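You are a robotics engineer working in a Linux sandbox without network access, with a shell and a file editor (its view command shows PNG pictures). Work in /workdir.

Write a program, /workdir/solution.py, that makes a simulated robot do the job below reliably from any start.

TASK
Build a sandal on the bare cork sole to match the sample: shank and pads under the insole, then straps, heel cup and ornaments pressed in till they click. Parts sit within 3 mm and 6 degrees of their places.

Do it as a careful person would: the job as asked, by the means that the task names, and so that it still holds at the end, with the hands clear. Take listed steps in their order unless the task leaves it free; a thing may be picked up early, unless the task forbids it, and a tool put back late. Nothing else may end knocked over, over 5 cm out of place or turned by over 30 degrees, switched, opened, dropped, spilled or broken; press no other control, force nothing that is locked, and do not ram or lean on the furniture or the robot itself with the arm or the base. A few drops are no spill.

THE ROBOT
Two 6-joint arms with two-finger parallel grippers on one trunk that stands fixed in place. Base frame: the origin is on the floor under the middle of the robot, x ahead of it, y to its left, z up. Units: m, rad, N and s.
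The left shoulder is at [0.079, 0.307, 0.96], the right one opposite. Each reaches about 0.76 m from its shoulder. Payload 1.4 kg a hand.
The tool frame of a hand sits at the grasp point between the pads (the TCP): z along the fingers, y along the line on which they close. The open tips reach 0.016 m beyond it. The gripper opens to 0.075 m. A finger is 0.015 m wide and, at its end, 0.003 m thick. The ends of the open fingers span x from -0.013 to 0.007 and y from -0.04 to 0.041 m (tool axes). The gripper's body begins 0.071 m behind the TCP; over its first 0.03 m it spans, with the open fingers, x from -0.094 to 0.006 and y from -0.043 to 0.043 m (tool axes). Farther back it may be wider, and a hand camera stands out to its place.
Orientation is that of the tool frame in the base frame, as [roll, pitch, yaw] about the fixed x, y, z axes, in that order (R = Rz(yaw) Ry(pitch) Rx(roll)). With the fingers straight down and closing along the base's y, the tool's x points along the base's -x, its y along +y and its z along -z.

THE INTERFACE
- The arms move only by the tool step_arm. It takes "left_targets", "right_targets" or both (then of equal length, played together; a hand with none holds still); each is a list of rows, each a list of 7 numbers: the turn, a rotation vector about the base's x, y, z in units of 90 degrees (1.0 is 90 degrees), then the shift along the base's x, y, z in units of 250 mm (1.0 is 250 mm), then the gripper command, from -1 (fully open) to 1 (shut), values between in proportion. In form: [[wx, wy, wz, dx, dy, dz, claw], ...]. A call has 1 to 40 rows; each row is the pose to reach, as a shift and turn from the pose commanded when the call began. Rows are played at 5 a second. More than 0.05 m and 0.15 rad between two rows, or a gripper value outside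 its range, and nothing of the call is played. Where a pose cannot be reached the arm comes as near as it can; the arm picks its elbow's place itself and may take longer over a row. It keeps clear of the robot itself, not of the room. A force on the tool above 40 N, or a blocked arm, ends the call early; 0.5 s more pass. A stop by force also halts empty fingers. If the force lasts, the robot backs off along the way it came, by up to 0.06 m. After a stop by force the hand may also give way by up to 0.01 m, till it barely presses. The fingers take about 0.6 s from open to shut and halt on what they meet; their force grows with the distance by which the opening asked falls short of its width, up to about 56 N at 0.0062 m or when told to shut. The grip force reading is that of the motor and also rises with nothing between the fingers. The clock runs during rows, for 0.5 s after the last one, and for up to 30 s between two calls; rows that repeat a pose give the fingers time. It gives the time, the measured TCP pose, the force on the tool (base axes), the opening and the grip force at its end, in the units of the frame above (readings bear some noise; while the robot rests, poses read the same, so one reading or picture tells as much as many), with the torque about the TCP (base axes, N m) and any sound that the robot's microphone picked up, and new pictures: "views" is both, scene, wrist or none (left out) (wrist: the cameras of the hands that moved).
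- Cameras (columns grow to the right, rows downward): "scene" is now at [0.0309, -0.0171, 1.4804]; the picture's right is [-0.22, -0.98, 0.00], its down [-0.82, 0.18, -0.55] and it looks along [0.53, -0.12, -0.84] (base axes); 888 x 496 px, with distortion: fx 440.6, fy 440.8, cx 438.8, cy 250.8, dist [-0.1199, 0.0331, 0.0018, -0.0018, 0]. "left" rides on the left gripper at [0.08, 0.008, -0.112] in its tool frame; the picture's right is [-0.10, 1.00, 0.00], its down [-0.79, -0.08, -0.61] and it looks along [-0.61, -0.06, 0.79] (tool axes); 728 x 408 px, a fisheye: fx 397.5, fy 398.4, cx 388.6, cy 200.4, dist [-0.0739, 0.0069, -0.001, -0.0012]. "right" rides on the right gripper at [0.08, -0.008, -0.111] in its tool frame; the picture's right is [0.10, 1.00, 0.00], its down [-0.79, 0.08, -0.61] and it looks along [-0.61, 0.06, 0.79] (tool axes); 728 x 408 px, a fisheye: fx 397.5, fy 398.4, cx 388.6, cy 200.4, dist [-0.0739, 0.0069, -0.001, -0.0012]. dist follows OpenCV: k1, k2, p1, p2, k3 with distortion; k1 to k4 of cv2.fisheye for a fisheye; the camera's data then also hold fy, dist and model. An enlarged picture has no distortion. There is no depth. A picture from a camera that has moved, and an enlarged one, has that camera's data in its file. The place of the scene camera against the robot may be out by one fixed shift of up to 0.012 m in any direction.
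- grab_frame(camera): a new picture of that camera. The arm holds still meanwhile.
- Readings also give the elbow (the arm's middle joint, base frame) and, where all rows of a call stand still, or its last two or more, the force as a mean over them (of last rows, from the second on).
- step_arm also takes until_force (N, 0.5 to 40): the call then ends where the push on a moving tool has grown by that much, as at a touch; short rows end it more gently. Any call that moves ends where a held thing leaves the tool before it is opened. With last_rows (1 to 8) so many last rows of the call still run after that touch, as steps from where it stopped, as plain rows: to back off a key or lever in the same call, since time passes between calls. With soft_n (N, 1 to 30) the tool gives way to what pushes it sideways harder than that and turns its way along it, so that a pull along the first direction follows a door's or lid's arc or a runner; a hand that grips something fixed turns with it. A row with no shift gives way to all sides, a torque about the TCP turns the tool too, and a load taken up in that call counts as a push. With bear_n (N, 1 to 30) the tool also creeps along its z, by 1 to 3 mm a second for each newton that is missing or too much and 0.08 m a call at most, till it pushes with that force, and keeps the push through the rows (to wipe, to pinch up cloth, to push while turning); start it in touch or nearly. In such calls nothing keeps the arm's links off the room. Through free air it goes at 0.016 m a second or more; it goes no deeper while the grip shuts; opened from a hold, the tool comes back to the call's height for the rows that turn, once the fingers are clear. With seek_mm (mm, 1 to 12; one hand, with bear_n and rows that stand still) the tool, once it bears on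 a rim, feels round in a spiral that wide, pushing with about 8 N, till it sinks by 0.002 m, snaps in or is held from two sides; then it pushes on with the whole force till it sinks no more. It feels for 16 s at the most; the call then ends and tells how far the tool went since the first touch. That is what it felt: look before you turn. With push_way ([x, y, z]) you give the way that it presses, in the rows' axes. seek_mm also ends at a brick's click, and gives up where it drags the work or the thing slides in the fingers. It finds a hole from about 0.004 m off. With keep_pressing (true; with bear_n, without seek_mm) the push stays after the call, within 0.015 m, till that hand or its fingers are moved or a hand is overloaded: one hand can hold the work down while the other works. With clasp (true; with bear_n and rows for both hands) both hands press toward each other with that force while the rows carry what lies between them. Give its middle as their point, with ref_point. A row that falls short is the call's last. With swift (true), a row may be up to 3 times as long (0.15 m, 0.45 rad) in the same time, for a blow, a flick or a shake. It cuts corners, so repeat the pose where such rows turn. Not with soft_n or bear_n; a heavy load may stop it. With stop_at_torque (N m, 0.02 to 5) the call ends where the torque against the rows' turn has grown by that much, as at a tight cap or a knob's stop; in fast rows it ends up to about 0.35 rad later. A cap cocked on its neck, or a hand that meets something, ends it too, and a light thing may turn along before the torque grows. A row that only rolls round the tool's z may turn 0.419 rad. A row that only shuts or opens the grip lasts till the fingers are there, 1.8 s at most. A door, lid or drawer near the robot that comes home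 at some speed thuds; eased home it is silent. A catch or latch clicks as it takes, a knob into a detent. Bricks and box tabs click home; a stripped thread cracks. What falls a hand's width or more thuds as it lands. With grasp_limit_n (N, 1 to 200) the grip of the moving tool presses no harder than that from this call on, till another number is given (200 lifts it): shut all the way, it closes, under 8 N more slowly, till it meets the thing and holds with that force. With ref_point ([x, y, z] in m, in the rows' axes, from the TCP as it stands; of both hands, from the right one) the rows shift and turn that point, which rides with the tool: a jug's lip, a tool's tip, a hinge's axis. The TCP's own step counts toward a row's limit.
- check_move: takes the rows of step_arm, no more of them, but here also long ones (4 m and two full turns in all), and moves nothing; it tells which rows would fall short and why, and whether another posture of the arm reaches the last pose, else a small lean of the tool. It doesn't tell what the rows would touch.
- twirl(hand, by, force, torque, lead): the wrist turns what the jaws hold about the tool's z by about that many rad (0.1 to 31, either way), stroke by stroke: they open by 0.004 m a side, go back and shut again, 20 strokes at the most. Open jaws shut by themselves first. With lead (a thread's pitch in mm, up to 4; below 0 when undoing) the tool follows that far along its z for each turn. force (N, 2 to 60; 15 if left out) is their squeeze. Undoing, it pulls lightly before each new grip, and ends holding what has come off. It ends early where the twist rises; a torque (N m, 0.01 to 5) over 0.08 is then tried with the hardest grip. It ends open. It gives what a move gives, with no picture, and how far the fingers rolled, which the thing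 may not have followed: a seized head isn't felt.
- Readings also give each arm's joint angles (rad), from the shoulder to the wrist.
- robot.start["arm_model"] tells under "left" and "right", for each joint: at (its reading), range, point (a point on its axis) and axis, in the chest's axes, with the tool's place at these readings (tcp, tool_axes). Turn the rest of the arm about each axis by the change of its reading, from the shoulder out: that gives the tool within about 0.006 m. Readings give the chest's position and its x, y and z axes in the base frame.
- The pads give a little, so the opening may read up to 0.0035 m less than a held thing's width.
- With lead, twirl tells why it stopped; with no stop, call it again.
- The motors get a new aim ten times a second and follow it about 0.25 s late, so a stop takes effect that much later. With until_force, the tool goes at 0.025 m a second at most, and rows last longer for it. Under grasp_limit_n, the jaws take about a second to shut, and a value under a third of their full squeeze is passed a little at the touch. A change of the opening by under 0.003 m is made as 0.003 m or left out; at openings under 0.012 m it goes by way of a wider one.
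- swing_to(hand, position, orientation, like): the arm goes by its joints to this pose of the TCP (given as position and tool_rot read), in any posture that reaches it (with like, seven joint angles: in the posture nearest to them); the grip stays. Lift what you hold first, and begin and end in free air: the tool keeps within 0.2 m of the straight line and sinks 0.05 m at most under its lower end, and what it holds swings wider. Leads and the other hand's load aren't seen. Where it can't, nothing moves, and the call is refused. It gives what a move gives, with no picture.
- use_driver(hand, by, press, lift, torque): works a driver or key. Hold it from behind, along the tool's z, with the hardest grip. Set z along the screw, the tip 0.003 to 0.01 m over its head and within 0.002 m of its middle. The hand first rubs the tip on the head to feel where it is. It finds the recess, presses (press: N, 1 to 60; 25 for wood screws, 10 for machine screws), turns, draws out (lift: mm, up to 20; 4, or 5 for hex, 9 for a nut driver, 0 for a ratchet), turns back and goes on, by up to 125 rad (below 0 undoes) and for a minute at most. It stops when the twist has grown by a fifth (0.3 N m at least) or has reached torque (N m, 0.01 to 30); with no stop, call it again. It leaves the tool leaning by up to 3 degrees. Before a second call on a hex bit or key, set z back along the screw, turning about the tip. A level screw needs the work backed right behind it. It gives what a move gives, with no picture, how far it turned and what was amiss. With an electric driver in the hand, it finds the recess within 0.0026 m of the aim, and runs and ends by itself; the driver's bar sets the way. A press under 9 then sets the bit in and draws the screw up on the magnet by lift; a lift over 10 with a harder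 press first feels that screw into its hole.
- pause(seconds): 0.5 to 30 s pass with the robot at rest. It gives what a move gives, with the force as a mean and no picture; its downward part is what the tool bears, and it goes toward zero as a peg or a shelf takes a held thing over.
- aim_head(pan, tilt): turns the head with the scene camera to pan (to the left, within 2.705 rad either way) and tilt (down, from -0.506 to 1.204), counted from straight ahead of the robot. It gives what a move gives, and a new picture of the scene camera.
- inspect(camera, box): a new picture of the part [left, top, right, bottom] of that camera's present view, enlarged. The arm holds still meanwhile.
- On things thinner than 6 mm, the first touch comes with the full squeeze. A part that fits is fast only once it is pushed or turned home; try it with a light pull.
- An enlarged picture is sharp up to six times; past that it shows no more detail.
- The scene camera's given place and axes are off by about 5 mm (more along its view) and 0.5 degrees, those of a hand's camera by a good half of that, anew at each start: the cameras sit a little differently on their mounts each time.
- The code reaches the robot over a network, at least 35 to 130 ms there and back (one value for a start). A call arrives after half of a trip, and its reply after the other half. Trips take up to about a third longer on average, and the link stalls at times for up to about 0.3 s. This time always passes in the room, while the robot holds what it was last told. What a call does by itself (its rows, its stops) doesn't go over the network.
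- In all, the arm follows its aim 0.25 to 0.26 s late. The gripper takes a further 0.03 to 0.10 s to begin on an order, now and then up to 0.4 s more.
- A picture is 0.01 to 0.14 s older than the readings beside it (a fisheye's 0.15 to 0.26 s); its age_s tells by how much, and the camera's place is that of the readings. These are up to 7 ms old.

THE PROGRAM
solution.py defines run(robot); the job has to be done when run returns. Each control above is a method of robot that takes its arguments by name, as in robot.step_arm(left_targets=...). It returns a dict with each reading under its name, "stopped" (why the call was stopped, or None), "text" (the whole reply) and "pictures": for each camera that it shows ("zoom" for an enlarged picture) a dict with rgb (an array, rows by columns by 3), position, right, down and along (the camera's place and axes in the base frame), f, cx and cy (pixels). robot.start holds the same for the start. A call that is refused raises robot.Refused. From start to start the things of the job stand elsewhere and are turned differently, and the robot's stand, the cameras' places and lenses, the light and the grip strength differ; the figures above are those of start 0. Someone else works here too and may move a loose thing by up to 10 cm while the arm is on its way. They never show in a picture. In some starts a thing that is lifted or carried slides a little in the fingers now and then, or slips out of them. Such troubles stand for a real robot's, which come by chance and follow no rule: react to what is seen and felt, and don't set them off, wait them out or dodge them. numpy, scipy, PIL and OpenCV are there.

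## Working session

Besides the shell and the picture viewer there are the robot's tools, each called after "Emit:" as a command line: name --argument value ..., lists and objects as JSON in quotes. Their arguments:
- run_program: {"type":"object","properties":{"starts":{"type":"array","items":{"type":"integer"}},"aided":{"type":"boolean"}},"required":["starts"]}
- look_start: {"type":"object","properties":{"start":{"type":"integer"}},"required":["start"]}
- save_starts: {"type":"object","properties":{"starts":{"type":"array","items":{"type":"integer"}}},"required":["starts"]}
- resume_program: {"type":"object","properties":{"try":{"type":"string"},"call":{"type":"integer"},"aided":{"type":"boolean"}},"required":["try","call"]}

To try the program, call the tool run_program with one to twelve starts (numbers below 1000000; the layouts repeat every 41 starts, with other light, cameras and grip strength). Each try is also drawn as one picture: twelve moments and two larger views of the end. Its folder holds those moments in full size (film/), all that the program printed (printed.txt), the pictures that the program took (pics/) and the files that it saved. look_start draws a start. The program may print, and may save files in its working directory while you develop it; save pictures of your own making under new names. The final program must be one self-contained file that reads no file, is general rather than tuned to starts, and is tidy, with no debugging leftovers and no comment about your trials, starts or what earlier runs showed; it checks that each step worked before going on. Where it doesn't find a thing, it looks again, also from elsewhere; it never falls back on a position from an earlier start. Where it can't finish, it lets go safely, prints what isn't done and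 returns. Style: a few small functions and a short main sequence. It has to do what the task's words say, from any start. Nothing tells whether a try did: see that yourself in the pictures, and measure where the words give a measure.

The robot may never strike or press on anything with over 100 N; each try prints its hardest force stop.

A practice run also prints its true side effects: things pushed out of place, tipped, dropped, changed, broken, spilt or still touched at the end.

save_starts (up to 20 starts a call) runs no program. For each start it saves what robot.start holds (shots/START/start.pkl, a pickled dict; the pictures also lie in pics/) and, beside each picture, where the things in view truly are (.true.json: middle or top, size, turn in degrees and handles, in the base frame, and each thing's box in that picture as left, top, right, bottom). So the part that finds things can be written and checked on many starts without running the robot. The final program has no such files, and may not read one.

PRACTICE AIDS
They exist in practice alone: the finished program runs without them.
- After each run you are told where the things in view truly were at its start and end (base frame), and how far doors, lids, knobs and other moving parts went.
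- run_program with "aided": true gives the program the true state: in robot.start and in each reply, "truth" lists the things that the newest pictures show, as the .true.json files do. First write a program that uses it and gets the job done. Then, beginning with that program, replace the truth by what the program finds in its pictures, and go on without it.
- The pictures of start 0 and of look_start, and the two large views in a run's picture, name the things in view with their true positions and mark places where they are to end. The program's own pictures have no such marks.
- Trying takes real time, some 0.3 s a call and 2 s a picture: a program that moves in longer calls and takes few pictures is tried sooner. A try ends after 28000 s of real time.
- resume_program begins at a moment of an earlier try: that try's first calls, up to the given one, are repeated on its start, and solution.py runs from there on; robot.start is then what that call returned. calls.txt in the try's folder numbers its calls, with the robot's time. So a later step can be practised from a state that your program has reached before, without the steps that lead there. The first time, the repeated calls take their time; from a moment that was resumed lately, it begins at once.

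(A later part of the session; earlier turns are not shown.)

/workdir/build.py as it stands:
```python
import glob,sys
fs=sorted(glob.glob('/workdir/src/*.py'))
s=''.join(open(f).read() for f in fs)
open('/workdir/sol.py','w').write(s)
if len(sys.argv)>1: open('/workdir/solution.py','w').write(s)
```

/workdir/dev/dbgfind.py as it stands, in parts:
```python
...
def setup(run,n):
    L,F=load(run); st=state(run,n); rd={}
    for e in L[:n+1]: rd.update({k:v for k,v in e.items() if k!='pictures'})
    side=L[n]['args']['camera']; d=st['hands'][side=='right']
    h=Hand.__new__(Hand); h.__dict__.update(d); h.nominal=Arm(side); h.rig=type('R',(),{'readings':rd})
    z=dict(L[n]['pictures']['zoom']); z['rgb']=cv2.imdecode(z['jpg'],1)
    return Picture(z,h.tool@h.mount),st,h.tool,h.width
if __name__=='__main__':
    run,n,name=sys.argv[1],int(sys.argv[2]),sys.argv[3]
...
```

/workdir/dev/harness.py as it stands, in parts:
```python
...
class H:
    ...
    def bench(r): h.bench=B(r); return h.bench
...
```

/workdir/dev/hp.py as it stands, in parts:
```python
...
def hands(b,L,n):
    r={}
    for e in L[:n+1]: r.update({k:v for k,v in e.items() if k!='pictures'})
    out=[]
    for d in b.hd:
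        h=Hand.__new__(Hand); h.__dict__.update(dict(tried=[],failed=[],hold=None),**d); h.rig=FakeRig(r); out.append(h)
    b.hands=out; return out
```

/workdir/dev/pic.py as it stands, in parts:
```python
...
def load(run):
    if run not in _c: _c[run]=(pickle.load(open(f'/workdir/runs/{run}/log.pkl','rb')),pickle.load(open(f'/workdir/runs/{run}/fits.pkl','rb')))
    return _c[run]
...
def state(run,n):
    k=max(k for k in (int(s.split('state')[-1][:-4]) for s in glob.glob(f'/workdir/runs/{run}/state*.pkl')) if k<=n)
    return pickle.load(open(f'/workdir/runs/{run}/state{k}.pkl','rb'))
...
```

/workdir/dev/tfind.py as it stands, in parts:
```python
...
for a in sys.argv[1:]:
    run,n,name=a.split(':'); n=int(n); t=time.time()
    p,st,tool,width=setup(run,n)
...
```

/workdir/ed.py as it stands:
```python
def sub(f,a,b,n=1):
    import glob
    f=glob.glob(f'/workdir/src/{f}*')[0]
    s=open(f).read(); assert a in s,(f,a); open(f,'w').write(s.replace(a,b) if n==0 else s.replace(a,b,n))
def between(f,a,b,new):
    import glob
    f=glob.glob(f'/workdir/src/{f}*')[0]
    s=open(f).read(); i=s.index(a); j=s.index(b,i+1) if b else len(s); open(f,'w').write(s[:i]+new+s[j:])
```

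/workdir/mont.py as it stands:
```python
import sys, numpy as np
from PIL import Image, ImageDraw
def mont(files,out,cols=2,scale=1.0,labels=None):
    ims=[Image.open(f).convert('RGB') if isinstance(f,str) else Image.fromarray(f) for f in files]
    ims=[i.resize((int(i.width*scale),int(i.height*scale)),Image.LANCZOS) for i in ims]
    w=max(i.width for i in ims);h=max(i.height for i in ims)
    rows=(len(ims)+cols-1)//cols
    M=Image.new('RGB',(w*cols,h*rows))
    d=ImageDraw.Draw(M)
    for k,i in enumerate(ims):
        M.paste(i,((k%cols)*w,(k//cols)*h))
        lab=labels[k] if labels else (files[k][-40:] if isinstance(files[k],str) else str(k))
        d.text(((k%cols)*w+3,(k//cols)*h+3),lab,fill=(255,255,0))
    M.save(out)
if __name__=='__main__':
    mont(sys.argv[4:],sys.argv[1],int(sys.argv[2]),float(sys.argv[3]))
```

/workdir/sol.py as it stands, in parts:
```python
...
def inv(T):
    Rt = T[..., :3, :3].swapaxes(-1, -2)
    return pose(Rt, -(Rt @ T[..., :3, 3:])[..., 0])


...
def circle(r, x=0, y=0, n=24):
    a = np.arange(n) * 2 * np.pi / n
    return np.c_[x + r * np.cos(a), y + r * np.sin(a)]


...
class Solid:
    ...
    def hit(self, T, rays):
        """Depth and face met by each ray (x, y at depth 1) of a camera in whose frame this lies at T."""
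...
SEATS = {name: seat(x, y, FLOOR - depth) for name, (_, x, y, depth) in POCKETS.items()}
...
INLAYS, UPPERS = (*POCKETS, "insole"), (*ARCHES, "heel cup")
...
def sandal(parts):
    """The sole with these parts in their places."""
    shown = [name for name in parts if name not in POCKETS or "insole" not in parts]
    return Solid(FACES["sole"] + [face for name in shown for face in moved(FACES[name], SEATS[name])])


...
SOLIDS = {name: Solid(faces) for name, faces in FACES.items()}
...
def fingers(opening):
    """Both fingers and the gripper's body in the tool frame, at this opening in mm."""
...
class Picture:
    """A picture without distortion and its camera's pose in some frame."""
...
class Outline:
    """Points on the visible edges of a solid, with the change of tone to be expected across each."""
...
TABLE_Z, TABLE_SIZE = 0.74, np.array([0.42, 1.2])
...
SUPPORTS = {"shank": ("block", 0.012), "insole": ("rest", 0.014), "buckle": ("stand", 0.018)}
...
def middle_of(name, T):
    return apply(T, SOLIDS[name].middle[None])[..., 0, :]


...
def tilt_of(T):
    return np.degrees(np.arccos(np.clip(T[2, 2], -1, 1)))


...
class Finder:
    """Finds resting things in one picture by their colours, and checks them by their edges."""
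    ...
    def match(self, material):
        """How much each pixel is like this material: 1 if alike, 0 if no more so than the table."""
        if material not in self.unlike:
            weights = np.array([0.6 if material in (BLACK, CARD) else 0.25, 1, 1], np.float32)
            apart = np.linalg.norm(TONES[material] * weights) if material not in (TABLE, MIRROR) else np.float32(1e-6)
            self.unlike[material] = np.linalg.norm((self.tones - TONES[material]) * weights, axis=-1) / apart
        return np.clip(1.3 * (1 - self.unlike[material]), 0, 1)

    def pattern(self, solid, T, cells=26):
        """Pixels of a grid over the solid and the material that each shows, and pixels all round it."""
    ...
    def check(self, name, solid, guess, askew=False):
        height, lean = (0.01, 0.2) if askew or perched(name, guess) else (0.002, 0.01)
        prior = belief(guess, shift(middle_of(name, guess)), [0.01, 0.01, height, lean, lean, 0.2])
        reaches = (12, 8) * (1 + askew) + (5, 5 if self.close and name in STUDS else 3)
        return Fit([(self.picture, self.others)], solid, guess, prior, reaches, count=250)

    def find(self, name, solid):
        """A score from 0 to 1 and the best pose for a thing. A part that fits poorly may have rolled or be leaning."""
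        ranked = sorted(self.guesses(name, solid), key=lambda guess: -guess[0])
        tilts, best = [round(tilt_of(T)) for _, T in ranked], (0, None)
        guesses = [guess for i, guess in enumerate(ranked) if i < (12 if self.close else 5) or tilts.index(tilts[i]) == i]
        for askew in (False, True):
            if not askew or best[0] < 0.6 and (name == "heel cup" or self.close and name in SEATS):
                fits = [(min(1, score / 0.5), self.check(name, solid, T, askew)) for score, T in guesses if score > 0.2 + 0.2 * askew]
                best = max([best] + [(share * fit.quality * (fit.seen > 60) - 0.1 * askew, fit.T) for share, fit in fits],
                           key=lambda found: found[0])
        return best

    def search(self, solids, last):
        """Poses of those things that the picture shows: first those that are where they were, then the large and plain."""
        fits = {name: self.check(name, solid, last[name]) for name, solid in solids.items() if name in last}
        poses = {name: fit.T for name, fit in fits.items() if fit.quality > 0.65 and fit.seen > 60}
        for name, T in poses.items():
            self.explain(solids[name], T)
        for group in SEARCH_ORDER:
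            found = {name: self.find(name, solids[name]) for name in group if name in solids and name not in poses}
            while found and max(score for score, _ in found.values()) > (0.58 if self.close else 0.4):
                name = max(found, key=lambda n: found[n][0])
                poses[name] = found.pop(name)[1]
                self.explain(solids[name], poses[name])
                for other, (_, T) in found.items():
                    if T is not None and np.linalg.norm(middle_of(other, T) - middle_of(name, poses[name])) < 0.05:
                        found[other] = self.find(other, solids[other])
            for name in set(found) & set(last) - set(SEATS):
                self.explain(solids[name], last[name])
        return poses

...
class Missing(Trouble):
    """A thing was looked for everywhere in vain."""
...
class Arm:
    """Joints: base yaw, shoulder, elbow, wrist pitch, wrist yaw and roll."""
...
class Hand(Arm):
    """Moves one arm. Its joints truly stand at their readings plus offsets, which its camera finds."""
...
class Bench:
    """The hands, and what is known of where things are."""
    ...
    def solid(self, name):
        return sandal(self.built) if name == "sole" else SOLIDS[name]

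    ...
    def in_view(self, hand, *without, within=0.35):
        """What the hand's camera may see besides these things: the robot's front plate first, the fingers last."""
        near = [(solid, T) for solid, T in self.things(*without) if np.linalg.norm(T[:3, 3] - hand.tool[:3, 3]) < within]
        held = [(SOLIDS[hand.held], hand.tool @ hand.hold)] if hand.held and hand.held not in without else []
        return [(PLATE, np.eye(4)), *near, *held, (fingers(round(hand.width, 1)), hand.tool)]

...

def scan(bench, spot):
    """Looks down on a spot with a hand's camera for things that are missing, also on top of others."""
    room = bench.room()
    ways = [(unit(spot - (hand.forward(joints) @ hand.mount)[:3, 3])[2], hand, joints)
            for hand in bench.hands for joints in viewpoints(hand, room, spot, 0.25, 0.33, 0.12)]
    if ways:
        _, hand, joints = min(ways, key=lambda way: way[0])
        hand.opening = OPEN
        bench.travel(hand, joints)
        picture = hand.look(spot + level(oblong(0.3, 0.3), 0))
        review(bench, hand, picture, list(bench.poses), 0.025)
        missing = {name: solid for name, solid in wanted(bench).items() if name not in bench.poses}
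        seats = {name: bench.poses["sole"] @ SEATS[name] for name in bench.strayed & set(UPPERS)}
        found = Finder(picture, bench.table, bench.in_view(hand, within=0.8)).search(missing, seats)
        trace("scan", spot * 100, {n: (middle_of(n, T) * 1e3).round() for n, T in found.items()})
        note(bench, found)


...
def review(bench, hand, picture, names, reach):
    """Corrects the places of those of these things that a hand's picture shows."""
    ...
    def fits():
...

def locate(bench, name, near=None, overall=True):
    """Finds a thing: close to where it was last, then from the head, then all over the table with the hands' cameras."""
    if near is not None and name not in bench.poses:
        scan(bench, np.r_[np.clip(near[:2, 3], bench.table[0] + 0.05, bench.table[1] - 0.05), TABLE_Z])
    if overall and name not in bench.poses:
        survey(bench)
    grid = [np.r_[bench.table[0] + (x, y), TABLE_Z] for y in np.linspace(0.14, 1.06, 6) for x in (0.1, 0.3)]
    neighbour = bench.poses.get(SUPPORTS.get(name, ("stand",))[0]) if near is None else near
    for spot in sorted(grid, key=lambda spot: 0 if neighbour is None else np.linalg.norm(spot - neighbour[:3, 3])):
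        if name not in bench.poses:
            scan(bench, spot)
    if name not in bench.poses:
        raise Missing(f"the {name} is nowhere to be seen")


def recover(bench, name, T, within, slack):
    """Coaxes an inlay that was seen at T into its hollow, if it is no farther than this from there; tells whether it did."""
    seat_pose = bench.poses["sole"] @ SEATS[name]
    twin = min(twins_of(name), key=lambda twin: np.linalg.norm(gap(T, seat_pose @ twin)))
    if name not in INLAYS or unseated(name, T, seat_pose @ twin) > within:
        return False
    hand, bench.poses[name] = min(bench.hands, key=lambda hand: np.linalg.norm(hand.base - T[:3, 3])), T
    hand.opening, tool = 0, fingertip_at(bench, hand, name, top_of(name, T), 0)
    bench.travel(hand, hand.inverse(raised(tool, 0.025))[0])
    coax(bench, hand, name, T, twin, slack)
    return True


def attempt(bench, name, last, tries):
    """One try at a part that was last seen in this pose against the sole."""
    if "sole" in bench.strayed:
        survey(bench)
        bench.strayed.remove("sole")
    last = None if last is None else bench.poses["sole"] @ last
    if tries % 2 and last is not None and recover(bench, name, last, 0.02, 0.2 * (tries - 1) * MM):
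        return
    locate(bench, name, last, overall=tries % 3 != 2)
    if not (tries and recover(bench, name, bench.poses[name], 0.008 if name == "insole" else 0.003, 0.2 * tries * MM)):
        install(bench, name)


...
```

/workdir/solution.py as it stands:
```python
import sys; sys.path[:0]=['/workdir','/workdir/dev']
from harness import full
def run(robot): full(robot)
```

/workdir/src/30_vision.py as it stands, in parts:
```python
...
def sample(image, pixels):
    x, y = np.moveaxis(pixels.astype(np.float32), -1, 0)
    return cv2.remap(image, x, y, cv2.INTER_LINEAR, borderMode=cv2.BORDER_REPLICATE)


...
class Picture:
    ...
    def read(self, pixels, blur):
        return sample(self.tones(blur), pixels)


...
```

View /workdir/v/m.png

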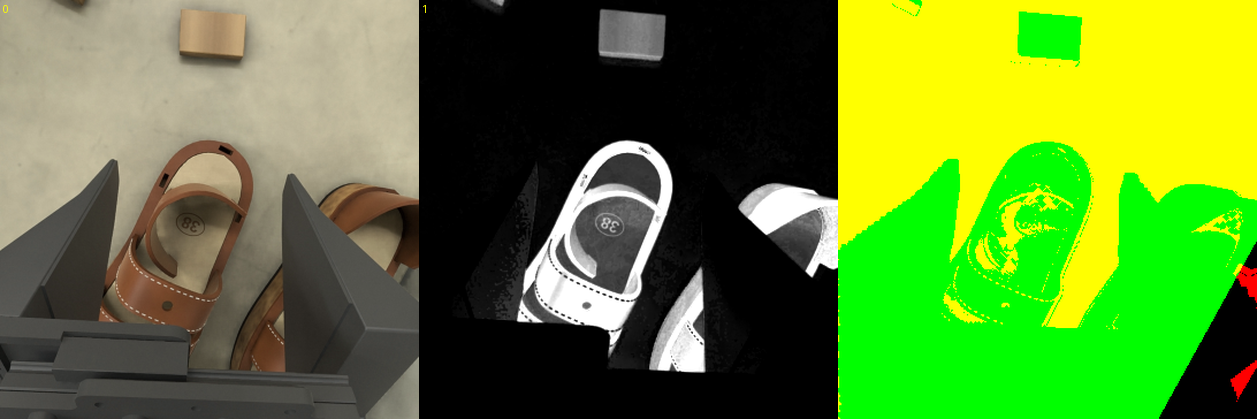

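```bash
cd /workdir && cat dev/absent.py | head -40; cat > dev/tseat.py <<'E'
from dbgfind import *
for a in sys.argv[1:]:
    run,n,name=a.split(':'); n=int(n)
    p,st,tool,width=setup(run,n)
    L,F=load(run); s=[f for f in F if f[0]<=n and f[1]=='sole']
    if s: st['poses']['sole']=s[-1][3]
    known=[(sandal(st['built']) if k=='sole' else SOLIDS[k],T) for k,T in st['poses'].items() if k!=name]+[(fingers(round(width,1)),tool)]
    F=Finder(p,st['table'],known); fit=F.check(name,SOLIDS[name],st['poses']['sole']@SEATS[name])
    s,T=F.find(name,SOLIDS[name])
    print(a,'seat q %.2f'%fit.quality,fit.seen,'| find',round(s,2),None if T is None else (middle_of(name,T)*1e3).round(),None if T is None else round(tilt_of(T)))
E
cd dev; python3 tseat.py "078_start91:485:heel cup" "078_start91:498:heel cup" "078_start91:500:heel cup" $(for n in 381 386 391 396 450 508 528 540 582 599; do echo "081_start125:$n:heel_cup"; done | tr '\n' ' ') 2>&1 | tail -3; sed -i "s/n=int(n)$/n=int(n); name=name.replace('_',' ')/" tseat.py;  python3 tseat.py 078_start91:{485,498,500}:heel_cup 081_start125:{381,386,391,396,450,508,528,540,582,599}:heel_cup
```

```text
from pic import *
import os
def paleness(picture, things):
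    """How far the colour seen on the first of these things is from that of cork toward its own; the second gives the cast."""
    pixels = np.mgrid[:picture.size[0]:8, :picture.size[1]:8].reshape(2, -1).T
    depths, faces = zip(*(solid.hit(inv(picture.T) @ T, (pixels - picture.centre) / picture.f) for solid, T in things))
    nearest, tones = np.argmin(depths, 0), picture.read(pixels[None], 1.5)[0]
    own, cast = (np.median((tones - TONES[things[k][0].material[faces[k]]])[(nearest == k) & (faces[k] >= 0) & (things[k][0].normal[faces[k], 2] > 0.9)], 0) for k in (0, 1))
    way = (TONES[CORK] - TONES[things[0][0].material[0]]) * [0, 1, 1]
    return (own - cast) @ way / (way @ way)
for d in sorted(glob.glob('/workdir/runs/06[03]*')+glob.glob('/workdir/runs/057*')):
    run=os.path.basename(d)
    try: L,F=load(run)
    except Exception: continue
    out=[]
    for src,name,built in (('part shank','forefoot pad',('shank',)),('part shank','heel pad',('shank',)),('part forefoot pad','insole',('shank','heel pad','forefoot pad')),('calibration','shank',()),
       *[('part '+n,n,INLAYS[:i]) for i,n in enumerate(INLAYS)]):
        fs=[f for f in F if f[1]==src]
        if not fs: continue
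        n=fs[-1][0]; p,f=pic(run,n,src)
        S=f[3] if src=='calibration' else [g for g in F if g[0]==n and g[1]=='sole'][-1][3]
        solid=SOLIDS[name]; T=S@SEATS[name] if src!='part '+name else f[3]; others=[(sandal(built),S),(fingers(round(f[6],1)),f[5])]
        out.append(f'{name[:3]} {paleness(p,[(solid,raised(T,0.0005))]+others):5.2f}')
    print(run,*out); sys.modules['pic']._c.clear()
    F=Finder(p,st['table'],known); fit=F.check(name,SOLIDS[name],st['poses']['sole']@SEATS[name])
                                                    ~~~~~~^^^^^^
KeyError: 'heel_cup'
078_start91:485:heel_cup seat q 0.77 142 | find 0.34 [693.  88. 801.] 81
078_start91:498:heel_cup seat q 0.88 81 | find 0 None None
078_start91:500:heel_cup seat q 0.94 174 | find 0 None None
081_start125:381:heel_cup seat q 0.72 152 | find 0 None None
081_start125:386:heel_cup seat q 0.73 35 | find 0 None None
081_start125:391:heel_cup seat q 0.21 100 | find 0.33 [477.  72. 802.] 174
081_start125:396:heel_cup seat q 0.64 88 | find 0.4 [486.  47. 798.] 111
081_start125:450:heel_cup seat q 0.70 66 | find 0.43 [474.  51. 808.] 112
081_start125:508:heel_cup seat q 0.72 72 | find 0.44 [472.  54. 809.] 112
081_start125:528:heel_cup seat q 0.80 145 | find 0 None None
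081_start125:540:heel_cup seat q 0.75 144 | find 0 None None
081_start125:582:heel_cup seat q 0.69 89 | find 0.43 [470.  59. 795.] 91
081_start125:599:heel_cup seat q 0.82 147 | find 0 None None
```

```bash
cd /workdir && grep -n "^def sample" -A8 src/30_vision.py; python3 - <<'E'
from ed import *
sub('40_','''    def find(self, name, solid):
''','''    def leathery(self, solid, T):
        """How much like leather a close picture is where a part at T would show against another colour."""
        pixels = self.pattern(solid, T)[0]
        rays = (pixels * self.shrink - self.picture.centre) / self.picture.f
        nearest = np.argmin([thing.hit(inv(self.picture.T) @ place, rays)[0] for thing, place in [(solid, T), *self.others]], 0)
        telling = (nearest == 0) * sample(np.float32(self.shown != LEATHER), pixels)
        return telling @ sample(self.match(LEATHER), pixels) / max(telling.sum(), 0.3 * len(pixels), 1)

    def rate(self, name, solid, score, guess, askew):
        """A mark from 0 to 1 for a guess with this score by colour, and the pose that it leads to."""
        fit = self.check(name, solid, guess, askew)
        if self.close and name in UPPERS and fit.quality > 0.7:
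            score = max(score, 0.8 * self.leathery(solid, fit.T))
        return min(1, score / 0.5) * fit.quality * (fit.seen > 60) - 0.1 * askew, fit.T

    def find(self, name, solid):
''')
sub('40_','''                fits = [(min(1, score / 0.5), self.check(name, solid, T, askew)) for score, T in guesses if score > 0.2 + 0.2 * askew]
                best = max([best] + [(share * fit.quality * (fit.seen > 60) - 0.1 * askew, fit.T) for share, fit in fits],
                           key=lambda found: found[0])
''','''                least = (0.1 if self.close and name in UPPERS else 0.2) * (1 + askew)
                best = max([best] + [self.rate(name, solid, score, T, askew) for score, T in guesses if score > least],
                           key=lambda found: found[0])
''')
sub('40_','''        fits = {name: self.check(name, solid, last[name]) for name, solid in solids.items() if name in last}
        poses = {name: fit.T for name, fit in fits.items() if fit.quality > 0.65 and fit.seen > 60}
''','''        marks = {name: self.rate(name, solid, 1 - self.close, last[name]) for name, solid in solids.items() if name in last}
        poses = {name: T for name, (mark, T) in marks.items() if mark > 0.65}
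''')
sub('40_','def rate(self, name, solid, score, guess, askew):','def rate(self, name, solid, score, guess, askew=False):')
E
python3 build.py; cd dev; python3 - <<'E'
s=open('tseat.py').read()
s=s.replace("'| find'","'lea %.2f'%F.leathery(SOLIDS[name],fit.T),'| find'").replace("round(tilt_of(T)))","(round(tilt_of(T)),round(F.leathery(SOLIDS[name],T),2)))")
open('tseat.py','w').write(s)
E
python3 tseat.py 078_start91:{485,498,500}:heel_cup 081_start125:{381,386,391,396,450,508,528,540,582,599}:heel_cup
```

```text
11:def sample(image, pixels):
12-    x, y = np.moveaxis(pixels.astype(np.float32), -1, 0)
13-    return cv2.remap(image, x, y, cv2.INTER_LINEAR, borderMode=cv2.BORDER_REPLICATE)
14-
15-
16-def raw_pixels(lens, points):
17-    """Where points in a camera's frame show in its distorted picture."""
18-    r = np.linalg.norm(points[:, :2], axis=1, keepdims=True) + 1e-9
19-    out = np.arctan2(r, points[:, 2:]) if lens["model"] == "fisheye" else r / points[:, 2:]Traceback (most recent call last):
  File "/workdir/dev/tseat.py", line 9, in <module>
    s,T=F.find(name,SOLIDS[name])
        ~~~~~~^^^^^^^^^^^^^^^^^^^
  File "/workdir/sol.py", line 834, in find
    best = max([best] + [self.rate(name, solid, score, T, askew) for score, T in guesses if score > least],
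                         ~~~~~~~~~^^^^^^^^^^^^^^^^^^^^^^^^^^^^^^
  File "/workdir/sol.py", line 823, in rate
    score = max(score, 0.8 * self.leathery(solid, fit.T))
ValueError: The truth value of an array with more than one element is ambiguous. Use a.any() or a.all()
```

```bash
cd /workdir && python3 - <<'E'
from ed import *
sub('40_','''        telling = (nearest == 0) * sample(np.float32(self.shown != LEATHER), pixels)
        return telling @ sample(self.match(LEATHER), pixels) / max''','''        telling = (nearest == 0) * sample(np.float32(self.shown != LEATHER), pixels[None])[0]
        return telling @ sample(self.match(LEATHER), pixels[None])[0] / max''')
E
python3 build.py; cd dev; python3 tseat.py 078_start91:{485,498,500}:heel_cup 081_start125:{381,386,391,396,450,508,528,540,582,599}:heel_cup
```

```text
078_start91:485:heel_cup seat q 0.77 142 lea 0.92 | find 0.81 [693.  88. 801.] (81, np.float32(0.84))
078_start91:498:heel_cup seat q 0.88 81 lea 0.77 | find 0.77 [634.  47. 805.] (136, np.float32(0.54))
078_start91:500:heel_cup seat q 0.94 174 lea 0.82 | find 0.03 [595.  90. 764.] (90, np.float32(0.17))
081_start125:381:heel_cup seat q 0.72 152 lea 0.59 | find 0.21 [478.  41. 799.] (1, np.float32(0.84))
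081_start125:386:heel_cup seat q 0.73 35 lea 0.20 | find 0.16 [626.  28. 797.] (141, np.float32(0.19))
081_start125:391:heel_cup seat q 0.21 100 lea 0.41 | find 0.66 [477.  72. 801.] (176, np.float32(0.61))
081_start125:396:heel_cup seat q 0.64 88 lea 0.69 | find 0.4 [486.  47. 798.] (111, np.float32(0.88))
081_start125:450:heel_cup seat q 0.70 66 lea 0.65 | find 0.43 [474.  51. 808.] (112, np.float32(0.86))
081_start125:508:heel_cup seat q 0.72 72 lea 0.63 | find 0.44 [472.  54. 809.] (112, np.float32(0.84))
081_start125:528:heel_cup seat q 0.80 145 lea 0.54 | find 0.09 [485.  39. 807.] (56, np.float32(0.44))
081_start125:540:heel_cup seat q 0.75 144 lea 0.84 | find 0.87 [478.  43. 803.] (0, np.float32(0.85))
081_start125:582:heel_cup seat q 0.69 89 lea 0.67 | find 0.43 [470.  59. 795.] (91, np.float32(0.81))
081_start125:599:heel_cup seat q 0.82 147 lea 0.53 | find 0.15 [485.  39. 799.] (50, np.float32(0.45))
```

```bash
cd /workdir && cat > dev/tscan.py <<'E'
from dbgfind import *
import time
def scene(run,n,name):
    L,F=load(run); st=state(run,n); rd={}
    for e in L[:n+1]: rd.update({k:v for k,v in e.items() if k!='pictures'})
    b=Bench.__new__(Bench); b.hands=[]
    for d in st.pop('hands'):
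        h=Hand.__new__(Hand); h.__dict__.update(d); h.held=None; h.rig=type('R',(),{'readings':rd}); h.nominal=Arm(h.side); b.hands.append(h)
    b.__dict__.update(st); b.poses.pop(name,None); h=b.hands[L[n]['args']['camera']=='right']
    z=dict(L[n]['pictures']['zoom']); z['rgb']=cv2.imdecode(z['jpg'],1); p=Picture(z,h.tool@h.mount)
    review(b,h,p,list(b.poses),0.025)
    true=[(e['n'],t) for e in L[:n+400] if 'n' in e and e['n']>=n for t in e.get('truth',[]) if name.split()[-1] in t['name'] and name.split()[0] in t['name']][:1]
    return b,h,p,true
if __name__=='__main__':
  for a in sys.argv[1:]:
    run,n,name=a.split(':'); n=int(n); name=name.replace('_',' '); b,h,p,true=scene(run,n,name); t=time.time()
    F=Finder(p,b.table,b.in_view(h,within=0.8)); S=SOLIDS[name]; fit=F.check(name,S,b.poses['sole']@SEATS[name])
    s,T=F.find(name,S)
    print(a,'sample' in b.poses,'seat q %.2f'%fit.quality,fit.seen,'lea %.2f'%F.leathery(S,fit.T),'| find %.2f'%s,*(() if T is None else ((middle_of(name,T)*1e3).round(),round(tilt_of(T)),'lea %.2f'%F.leathery(S,T))),'| true',[(t['centre'],t['tilt']) for k,t in true if k==n],'%.0fs'%(time.time()-t))
E
cd dev; python3 tscan.py 078_start91:{485,498,500}:heel_cup 081_start125:{381,386,391,396,450,508,528,540,582,599}:heel_cup
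```

```text
078_start91:485:heel_cup True seat q 0.66 177 lea 0.91 | find 0.81 [693.  88. 801.] 81 lea 0.84 | true [([0.53, 0.133, 0.795], 0)] 9s
078_start91:498:heel_cup True seat q 0.91 61 lea 0.80 | find 0.77 [634.  47. 805.] 136 lea 0.54 | true [([0.53, 0.133, 0.795], 0)] 8s
078_start91:500:heel_cup True seat q 0.95 131 lea 0.82 | find 0.02 [608.  74. 755.] 148 lea 0.21 | true [([0.53, 0.133, 0.795], 0)] 6s
081_start125:381:heel_cup True seat q 0.46 171 lea 0.85 | find 0.88 [477.  43. 802.] 1 lea 0.85 | true [([0.475, 0.041, 0.804], 0)] 8s
081_start125:386:heel_cup True seat q 0.71 49 lea 0.24 | find 0.14 [624.  31. 800.] 141 lea 0.24 | true [([0.475, 0.041, 0.804], 0)] 7s
081_start125:391:heel_cup True seat q 0.16 83 lea 0.51 | find 0.20 [483.  70. 790.] 145 lea 0.49 | true [([0.475, 0.041, 0.804], 0)] 9s
081_start125:396:heel_cup True seat q 0.60 76 lea 0.62 | find 0.38 [469.  51. 809.] 118 lea 0.87 | true [([0.475, 0.041, 0.804], 0)] 7s
081_start125:450:heel_cup True seat q 0.67 74 lea 0.60 | find 0.43 [473.  51. 810.] 113 lea 0.86 | true [([0.475, 0.041, 0.804], 0)] 9s
081_start125:508:heel_cup True seat q 0.63 65 lea 0.54 | find 0.53 [473.  52. 809.] 122 lea 0.95 | true [([0.475, 0.041, 0.804], 0)] 10s
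081_start125:528:heel_cup True seat q 0.57 145 lea 0.56 | find 0.11 [485.  39. 801.] 45 lea 0.46 | true [([0.475, 0.041, 0.804], 0)] 9s
081_start125:540:heel_cup True seat q 0.46 137 lea 0.63 | find 0.90 [478.  43. 803.] 1 lea 0.84 | true [([0.475, 0.041, 0.804], 0)] 7s
081_start125:582:heel_cup True seat q 0.66 73 lea 0.66 | find 0.42 [472.  52. 811.] 116 lea 0.86 | true [([0.475, 0.041, 0.804], 0)] 6s
081_start125:599:heel_cup True seat q 0.66 142 lea 0.53 | find 0.15 [485.  39. 800.] 48 lea 0.45 | true [([0.475, 0.041, 0.804], 0)] 9s
```

```bash
cd /workdir/dev && cat > t7.py <<'E'
from tscan import *
from mont import mont
ims=[]
for run,n in (('078_start91',485),('078_start91',498),('081_start125',528),('081_start125',450)):
    name='heel cup'; b,h,p,true=scene(run,n,name); F=Finder(p,b.table,b.in_view(h,within=0.8)); S=SOLIDS[name]; s,T=F.find(name,S)
    print(b.poses['sample'][:3,3],np.degrees(np.arctan2(b.poses['sample'][1,0],b.poses['sample'][0,0])))
    im=(255*(p.rgb/255.)**.7).astype(np.uint8)
    for sol_,TT,c in ((S,T,(0,255,0)),(SOLIDS['sample'],b.poses['sample'],(0,0,255)),(b.solid('sole'),b.poses['sole'],(0,255,255))):
        for x in Outline(p,sol_,TT,F.others if sol_ is S else F.others[-1:],700).pixels: cv2.circle(im,tuple(int(v) for v in x),1,c,-1)
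    ims.append(im)
mont(ims,'/workdir/v/m.png',2,0.7)
E
python3 t7.py
```

```text
[0.668 0.007 0.74 ] -176.34781632719674
[0.668 0.007 0.74 ] -176.34781632719674
[0.62  0.001 0.74 ] 179.20983512076208
[ 0.62  -0.001  0.74 ] 179.21328237804255
```

View /workdir/v/m.png

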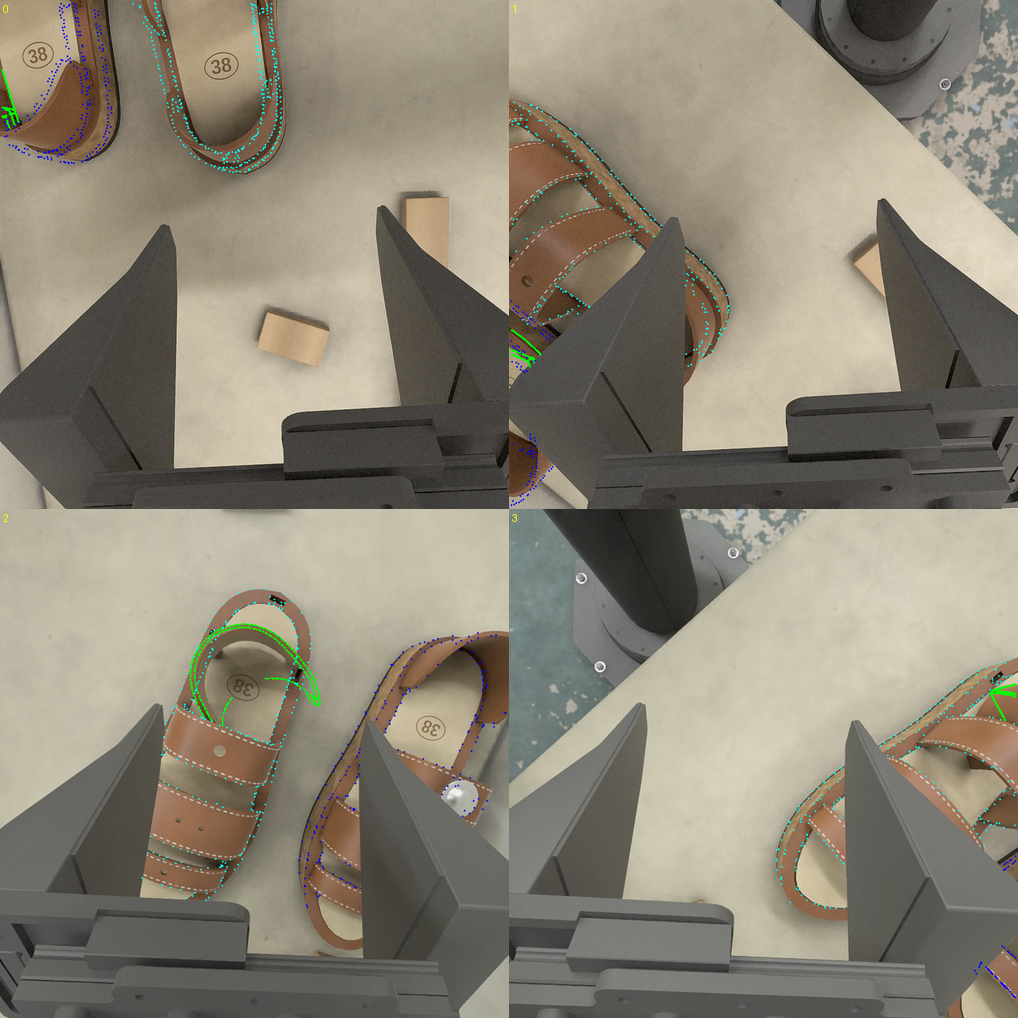

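```bash
cd /workdir && python3 - <<'E'
from ed import *
between('40_','    def leathery(','    def find(','''    def leathery(self, solid, T):
        """How much like leather a close picture is where a part at T would show against another colour."""
        pixels = self.pattern(solid, T)[0]
        rays = (pixels * self.shrink - self.picture.centre) / self.picture.f
        nearest = np.argmin([thing.hit(inv(self.picture.T) @ place, rays)[0] for thing, place in [(solid, T), *self.others]], 0)
        shown = (nearest == 0) & ((pixels > 0) & (pixels < self.shown.shape[::-1])).all(1)
        telling = shown * sample(np.float32(self.shown != LEATHER), pixels[None])[0]
        return telling @ sample(self.match(LEATHER), pixels[None])[0] / max(telling.sum(), 0.3 * len(pixels), 1)

    def rate(self, name, solid, score, guess, askew=False):
        """A mark from 0 to 1 for a guess with this score by colour, and the pose that it leads to."""
        fit = self.check(name, solid, guess, askew)
        if self.close and name in UPPERS and fit.quality > 0.72 and fit.seen > 110:
            score = max(score, self.leathery(solid, fit.T) - 0.3)
        return min(1, score / 0.5) * fit.quality * (fit.seen > 60) - 0.1 * askew, fit.T

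''')
sub('70_','''def scan(bench, spot):
    """Looks down on a spot with a hand's camera for things that are missing, also on top of others."""''','''def scan(bench, spot, slant):
    """Looks at a spot with a hand's camera for missing things, also on top of others; most steeply if the slant is 0."""''')
sub('70_','_, hand, joints = min(ways, key=lambda way: way[0])','_, hand, joints = sorted(ways, key=lambda way: way[0])[int(slant * len(ways))]')
between('90_','def locate(','def recover(','''def locate(bench, name, last=None, tries=0, overall=True):
    """Finds a thing: close to where it was last, then from the head, then all over the table with the hands' cameras."""
    grid = [np.r_[bench.table[0] + (x, y), TABLE_Z] for y in np.linspace(0.14, 1.06, 6) for x in (0.1, 0.3)]
    hint = bench.poses.get(SUPPORTS.get(name, ("stand",))[0], np.eye(4)) if last is None else last
    near = np.r_[np.clip(hint[:2, 3], bench.table[0] + 0.05, bench.table[1] - 0.05), TABLE_Z]
    closer = [functools.partial(scan, bench, near, slant + 0.01 * tries) for slant in (0, 0.2, 0.4) if last is not None]
    wider = [functools.partial(scan, bench, spot, 0.01 * tries) for spot in sorted(grid, key=lambda spot: np.linalg.norm(spot - near))]
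    for look in closer[:1] + [functools.partial(survey, bench)] * overall + closer[1:] + wider:
        if name not in bench.poses:
            look()
    if name not in bench.poses:
        raise Missing(f"the {name} is nowhere to be seen")


''')
sub('90_','locate(bench, name, last, overall=tries % 3 != 2)','locate(bench, name, last, tries, overall=tries % 3 != 2)')
E
python3 build.py; cd dev; python3 tscan.py 078_start91:{485,498,500}:heel_cup 081_start125:{381,391,450,508,540,582}:heel_cup; cat res2.py
```

```text
078_start91:485:heel_cup True seat q 0.66 177 lea 0.91 | find 0.34 [693.  88. 801.] 81 lea 0.22 | true [([0.53, 0.133, 0.795], 0)] 12s
078_start91:498:heel_cup True seat q 0.91 61 lea 0.80 | find 0.22 [634.  47. 805.] 136 lea 0.22 | true [([0.53, 0.133, 0.795], 0)] 9s
078_start91:500:heel_cup True seat q 0.95 131 lea 0.82 | find 0.02 [608.  74. 755.] 148 lea 0.21 | true [([0.53, 0.133, 0.795], 0)] 8s
081_start125:381:heel_cup True seat q 0.46 171 lea 0.85 | find 0.88 [477.  43. 802.] 1 lea 0.85 | true [([0.475, 0.041, 0.804], 0)] 13s
081_start125:391:heel_cup True seat q 0.16 83 lea 0.47 | find 0.20 [483.  70. 790.] 145 lea 0.39 | true [([0.475, 0.041, 0.804], 0)] 11s
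081_start125:450:heel_cup True seat q 0.67 74 lea 0.03 | find 0.43 [473.  51. 810.] 113 lea 0.24 | true [([0.475, 0.041, 0.804], 0)] 11s
081_start125:508:heel_cup True seat q 0.63 65 lea 0.03 | find 0.53 [473.  52. 809.] 122 lea 0.31 | true [([0.475, 0.041, 0.804], 0)] 9s
081_start125:540:heel_cup True seat q 0.46 137 lea 0.63 | find 0.90 [478.  43. 803.] 1 lea 0.84 | true [([0.475, 0.041, 0.804], 0)] 8s
081_start125:582:heel_cup True seat q 0.66 73 lea 0.04 | find 0.42 [472.  52. 811.] 116 lea 0.23 | true [([0.475, 0.041, 0.804], 0)] 7s
import sys
run,n,side,body=sys.argv[1:5]
import glob
k=max(k for k in (int(s.split('state')[-1][:-4]) for s in glob.glob(f'/workdir/runs/{run}/state*.pkl')) if k<=int(n))
open('/workdir/solution.py','w').write(f'''import sys; sys.path[:0]=['/workdir','/workdir/dev']
from harness import *
def run(robot):
    h=H(robot)
    try:
        F=[f for f in pickle.load(open('/workdir/runs/{run}/fits.pkl','rb')) if f[0]<={n}]
        b=h.restore('/workdir/runs/{run}/state{k}.pkl')
        hand=b.hands['{side}'=='right']; b.poses['sole']=[f for f in F if f[1]=='sole'][-1][3]
        for x in b.hands: x.opening=round(x.width); x.synchronise()
        name=h.current=loose(b)[0]; T=[f for f in F if f[1]=='part '+name][-1][3]
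        twin=min(twins_of(name),key=lambda w:np.linalg.norm(gap(T,b.poses['sole']@SEATS[name]@w)[3:]))
        {body}
        h.say('DONE',h.true_seat(name))
    except Trouble as t: print('STOP',t)
    finally:
        h.R.save()
''')
```

```bash
cd /workdir; ls runs/081_start125/state*.pkl; cat src/90_main.py; cat dev/res.py; cat dev/res2.py
```

```text
runs/081_start125/state120.pkl
runs/081_start125/state156.pkl
runs/081_start125/state183.pkl
runs/081_start125/state234.pkl
runs/081_start125/state283.pkl
runs/081_start125/state339.pkl
runs/081_start125/state63.pkl
runs/081_start125/state94.pkl


# ---------------------------------------------------------------- the job

def locate(bench, name, last=None, tries=0, overall=True):
    """Finds a thing: close to where it was last, then from the head, then all over the table with the hands' cameras."""
    grid = [np.r_[bench.table[0] + (x, y), TABLE_Z] for y in np.linspace(0.14, 1.06, 6) for x in (0.1, 0.3)]
    hint = bench.poses.get(SUPPORTS.get(name, ("stand",))[0], np.eye(4)) if last is None else last
    near = np.r_[np.clip(hint[:2, 3], bench.table[0] + 0.05, bench.table[1] - 0.05), TABLE_Z]
    closer = [functools.partial(scan, bench, near, slant + 0.01 * tries) for slant in (0, 0.2, 0.4) if last is not None]
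    wider = [functools.partial(scan, bench, spot, 0.01 * tries) for spot in sorted(grid, key=lambda spot: np.linalg.norm(spot - near))]
    for look in closer[:1] + [functools.partial(survey, bench)] * overall + closer[1:] + wider:
        if name not in bench.poses:
            look()
    if name not in bench.poses:
        raise Missing(f"the {name} is nowhere to be seen")


def recover(bench, name, T, within, slack):
    """Coaxes an inlay that was seen at T into its hollow, if it is no farther than this from there; tells whether it did."""
    seat_pose = bench.poses["sole"] @ SEATS[name]
    twin = min(twins_of(name), key=lambda twin: np.linalg.norm(gap(T, seat_pose @ twin)))
    if name not in INLAYS or unseated(name, T, seat_pose @ twin) > within:
        return False
    hand, bench.poses[name] = min(bench.hands, key=lambda hand: np.linalg.norm(hand.base - T[:3, 3])), T
    hand.opening, tool = 0, fingertip_at(bench, hand, name, top_of(name, T), 0)
    bench.travel(hand, hand.inverse(raised(tool, 0.025))[0])
    coax(bench, hand, name, T, twin, slack)
    return True


def attempt(bench, name, last, tries):
    """One try at a part that was last seen in this pose against the sole."""
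    if "sole" in bench.strayed:
        survey(bench)
        bench.strayed.remove("sole")
    last = None if last is None else bench.poses["sole"] @ last
    if tries % 2 and last is not None and recover(bench, name, last, 0.02, 0.2 * (tries - 1) * MM):
        return
    locate(bench, name, last, tries, overall=tries % 3 != 2)
    if not (tries and recover(bench, name, bench.poses[name], 0.008 if name == "insole" else 0.003, 0.2 * tries * MM)):
        install(bench, name)


def build(bench, name):
    """Installs one part, and starts on it afresh after any mishap."""
    last, before = None, len(bench.rig.clicks)
    for hand in bench.hands:
        hand.tried, hand.failed = [], []
    for tries in range(14):
        try:
            return attempt(bench, name, last, tries)
        except MISHAPS as trouble:
            print(f"{name}: {trouble}")
            trace("TROUBLE", trouble)
            if isinstance(trouble, Missing) and tries > 3:
                break
        clicked = name not in INLAYS and bench.rig.clicked(before)
        for hand in bench.hands:
            hand.tried, hand.failed = [], [*hand.failed, *hand.tried]
            if hand.held:
                empty(bench, hand, clicked)
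        if clicked:
            return
        last = inv(bench.poses["sole"]) @ bench.poses.pop(name) if name in bench.poses else last
        bench.strayed.add(name)
    raise Trouble(f"the {name} could not be fitted")


def secure(bench):
    """Presses the ornaments, and their straps with them, once more if a part was heard to come loose."""
    for name, hand in itertools.product(CARRIERS, bench.hands):
        if sum(bench.rig.clicks) < len(UPPERS) + len(CARRIERS):
            with contextlib.suppress(Trouble):
                press_home(bench, hand, name)
    if sum(bench.rig.clicks) < len(UPPERS) + len(CARRIERS):
        print("A part came loose again and could not be pressed home.")


def prepare(bench):
    """Learns where the table and all things are, and where the hands truly are."""
    for hand in bench.hands:
        hand.synchronise()
    survey(bench)
    locate(bench, "sole")
    calibrate(bench)
    for name in wanted(bench):
        with contextlib.suppress(Trouble):
            locate(bench, name, overall=False)


def run(robot):
    bench = Bench(robot)
    try:
        prepare(bench)
        for name in SEATS:
            build(bench, name)
            bench.built += (name,)
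            bench.poses.pop(name, None)
            trace("built", name)
        secure(bench)
    except MISHAPS as trouble:
        print(f"Stopped: {trouble}. Not fitted: {', '.join(loose(bench))}.")
    for hand in bench.hands:
        with contextlib.suppress(*MISHAPS):
            bench.park(hand)
import sys
run,n=sys.argv[1:3]; body=sys.argv[3] if len(sys.argv)>3 else 'for name in loose(b): build(b,name); b.built+=(name,); b.poses.pop(name,None); h.trace("built",name)'
open('/workdir/solution.py','w').write(f'''import sys; sys.path[:0]=['/workdir','/workdir/dev']
from harness import *
def run(robot):
    h=H(robot)
    try:
        b=h.restore('/workdir/runs/{run}/state{n}.pkl')
        {body}
    except Trouble as t: print('STOP',t)
    finally:
        for n in SEATS: h.say('END',n,h.true_seat(n))
        h.R.save()
''')
import sys
run,n,side,body=sys.argv[1:5]
import glob
k=max(k for k in (int(s.split('state')[-1][:-4]) for s in glob.glob(f'/workdir/runs/{run}/state*.pkl')) if k<=int(n))
open('/workdir/solution.py','w').write(f'''import sys; sys.path[:0]=['/workdir','/workdir/dev']
from harness import *
def run(robot):
    h=H(robot)
    try:
        F=[f for f in pickle.load(open('/workdir/runs/{run}/fits.pkl','rb')) if f[0]<={n}]
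        b=h.restore('/workdir/runs/{run}/state{k}.pkl')
        hand=b.hands['{side}'=='right']; b.poses['sole']=[f for f in F if f[1]=='sole'][-1][3]
        for x in b.hands: x.opening=round(x.width); x.synchronise()
        name=h.current=loose(b)[0]; T=[f for f in F if f[1]=='part '+name][-1][3]
        twin=min(twins_of(name),key=lambda w:np.linalg.norm(gap(T,b.poses['sole']@SEATS[name]@w)[3:]))
        {body}
        h.say('DONE',h.true_seat(name))
    except Trouble as t: print('STOP',t)
    finally:
        h.R.save()
''')
```

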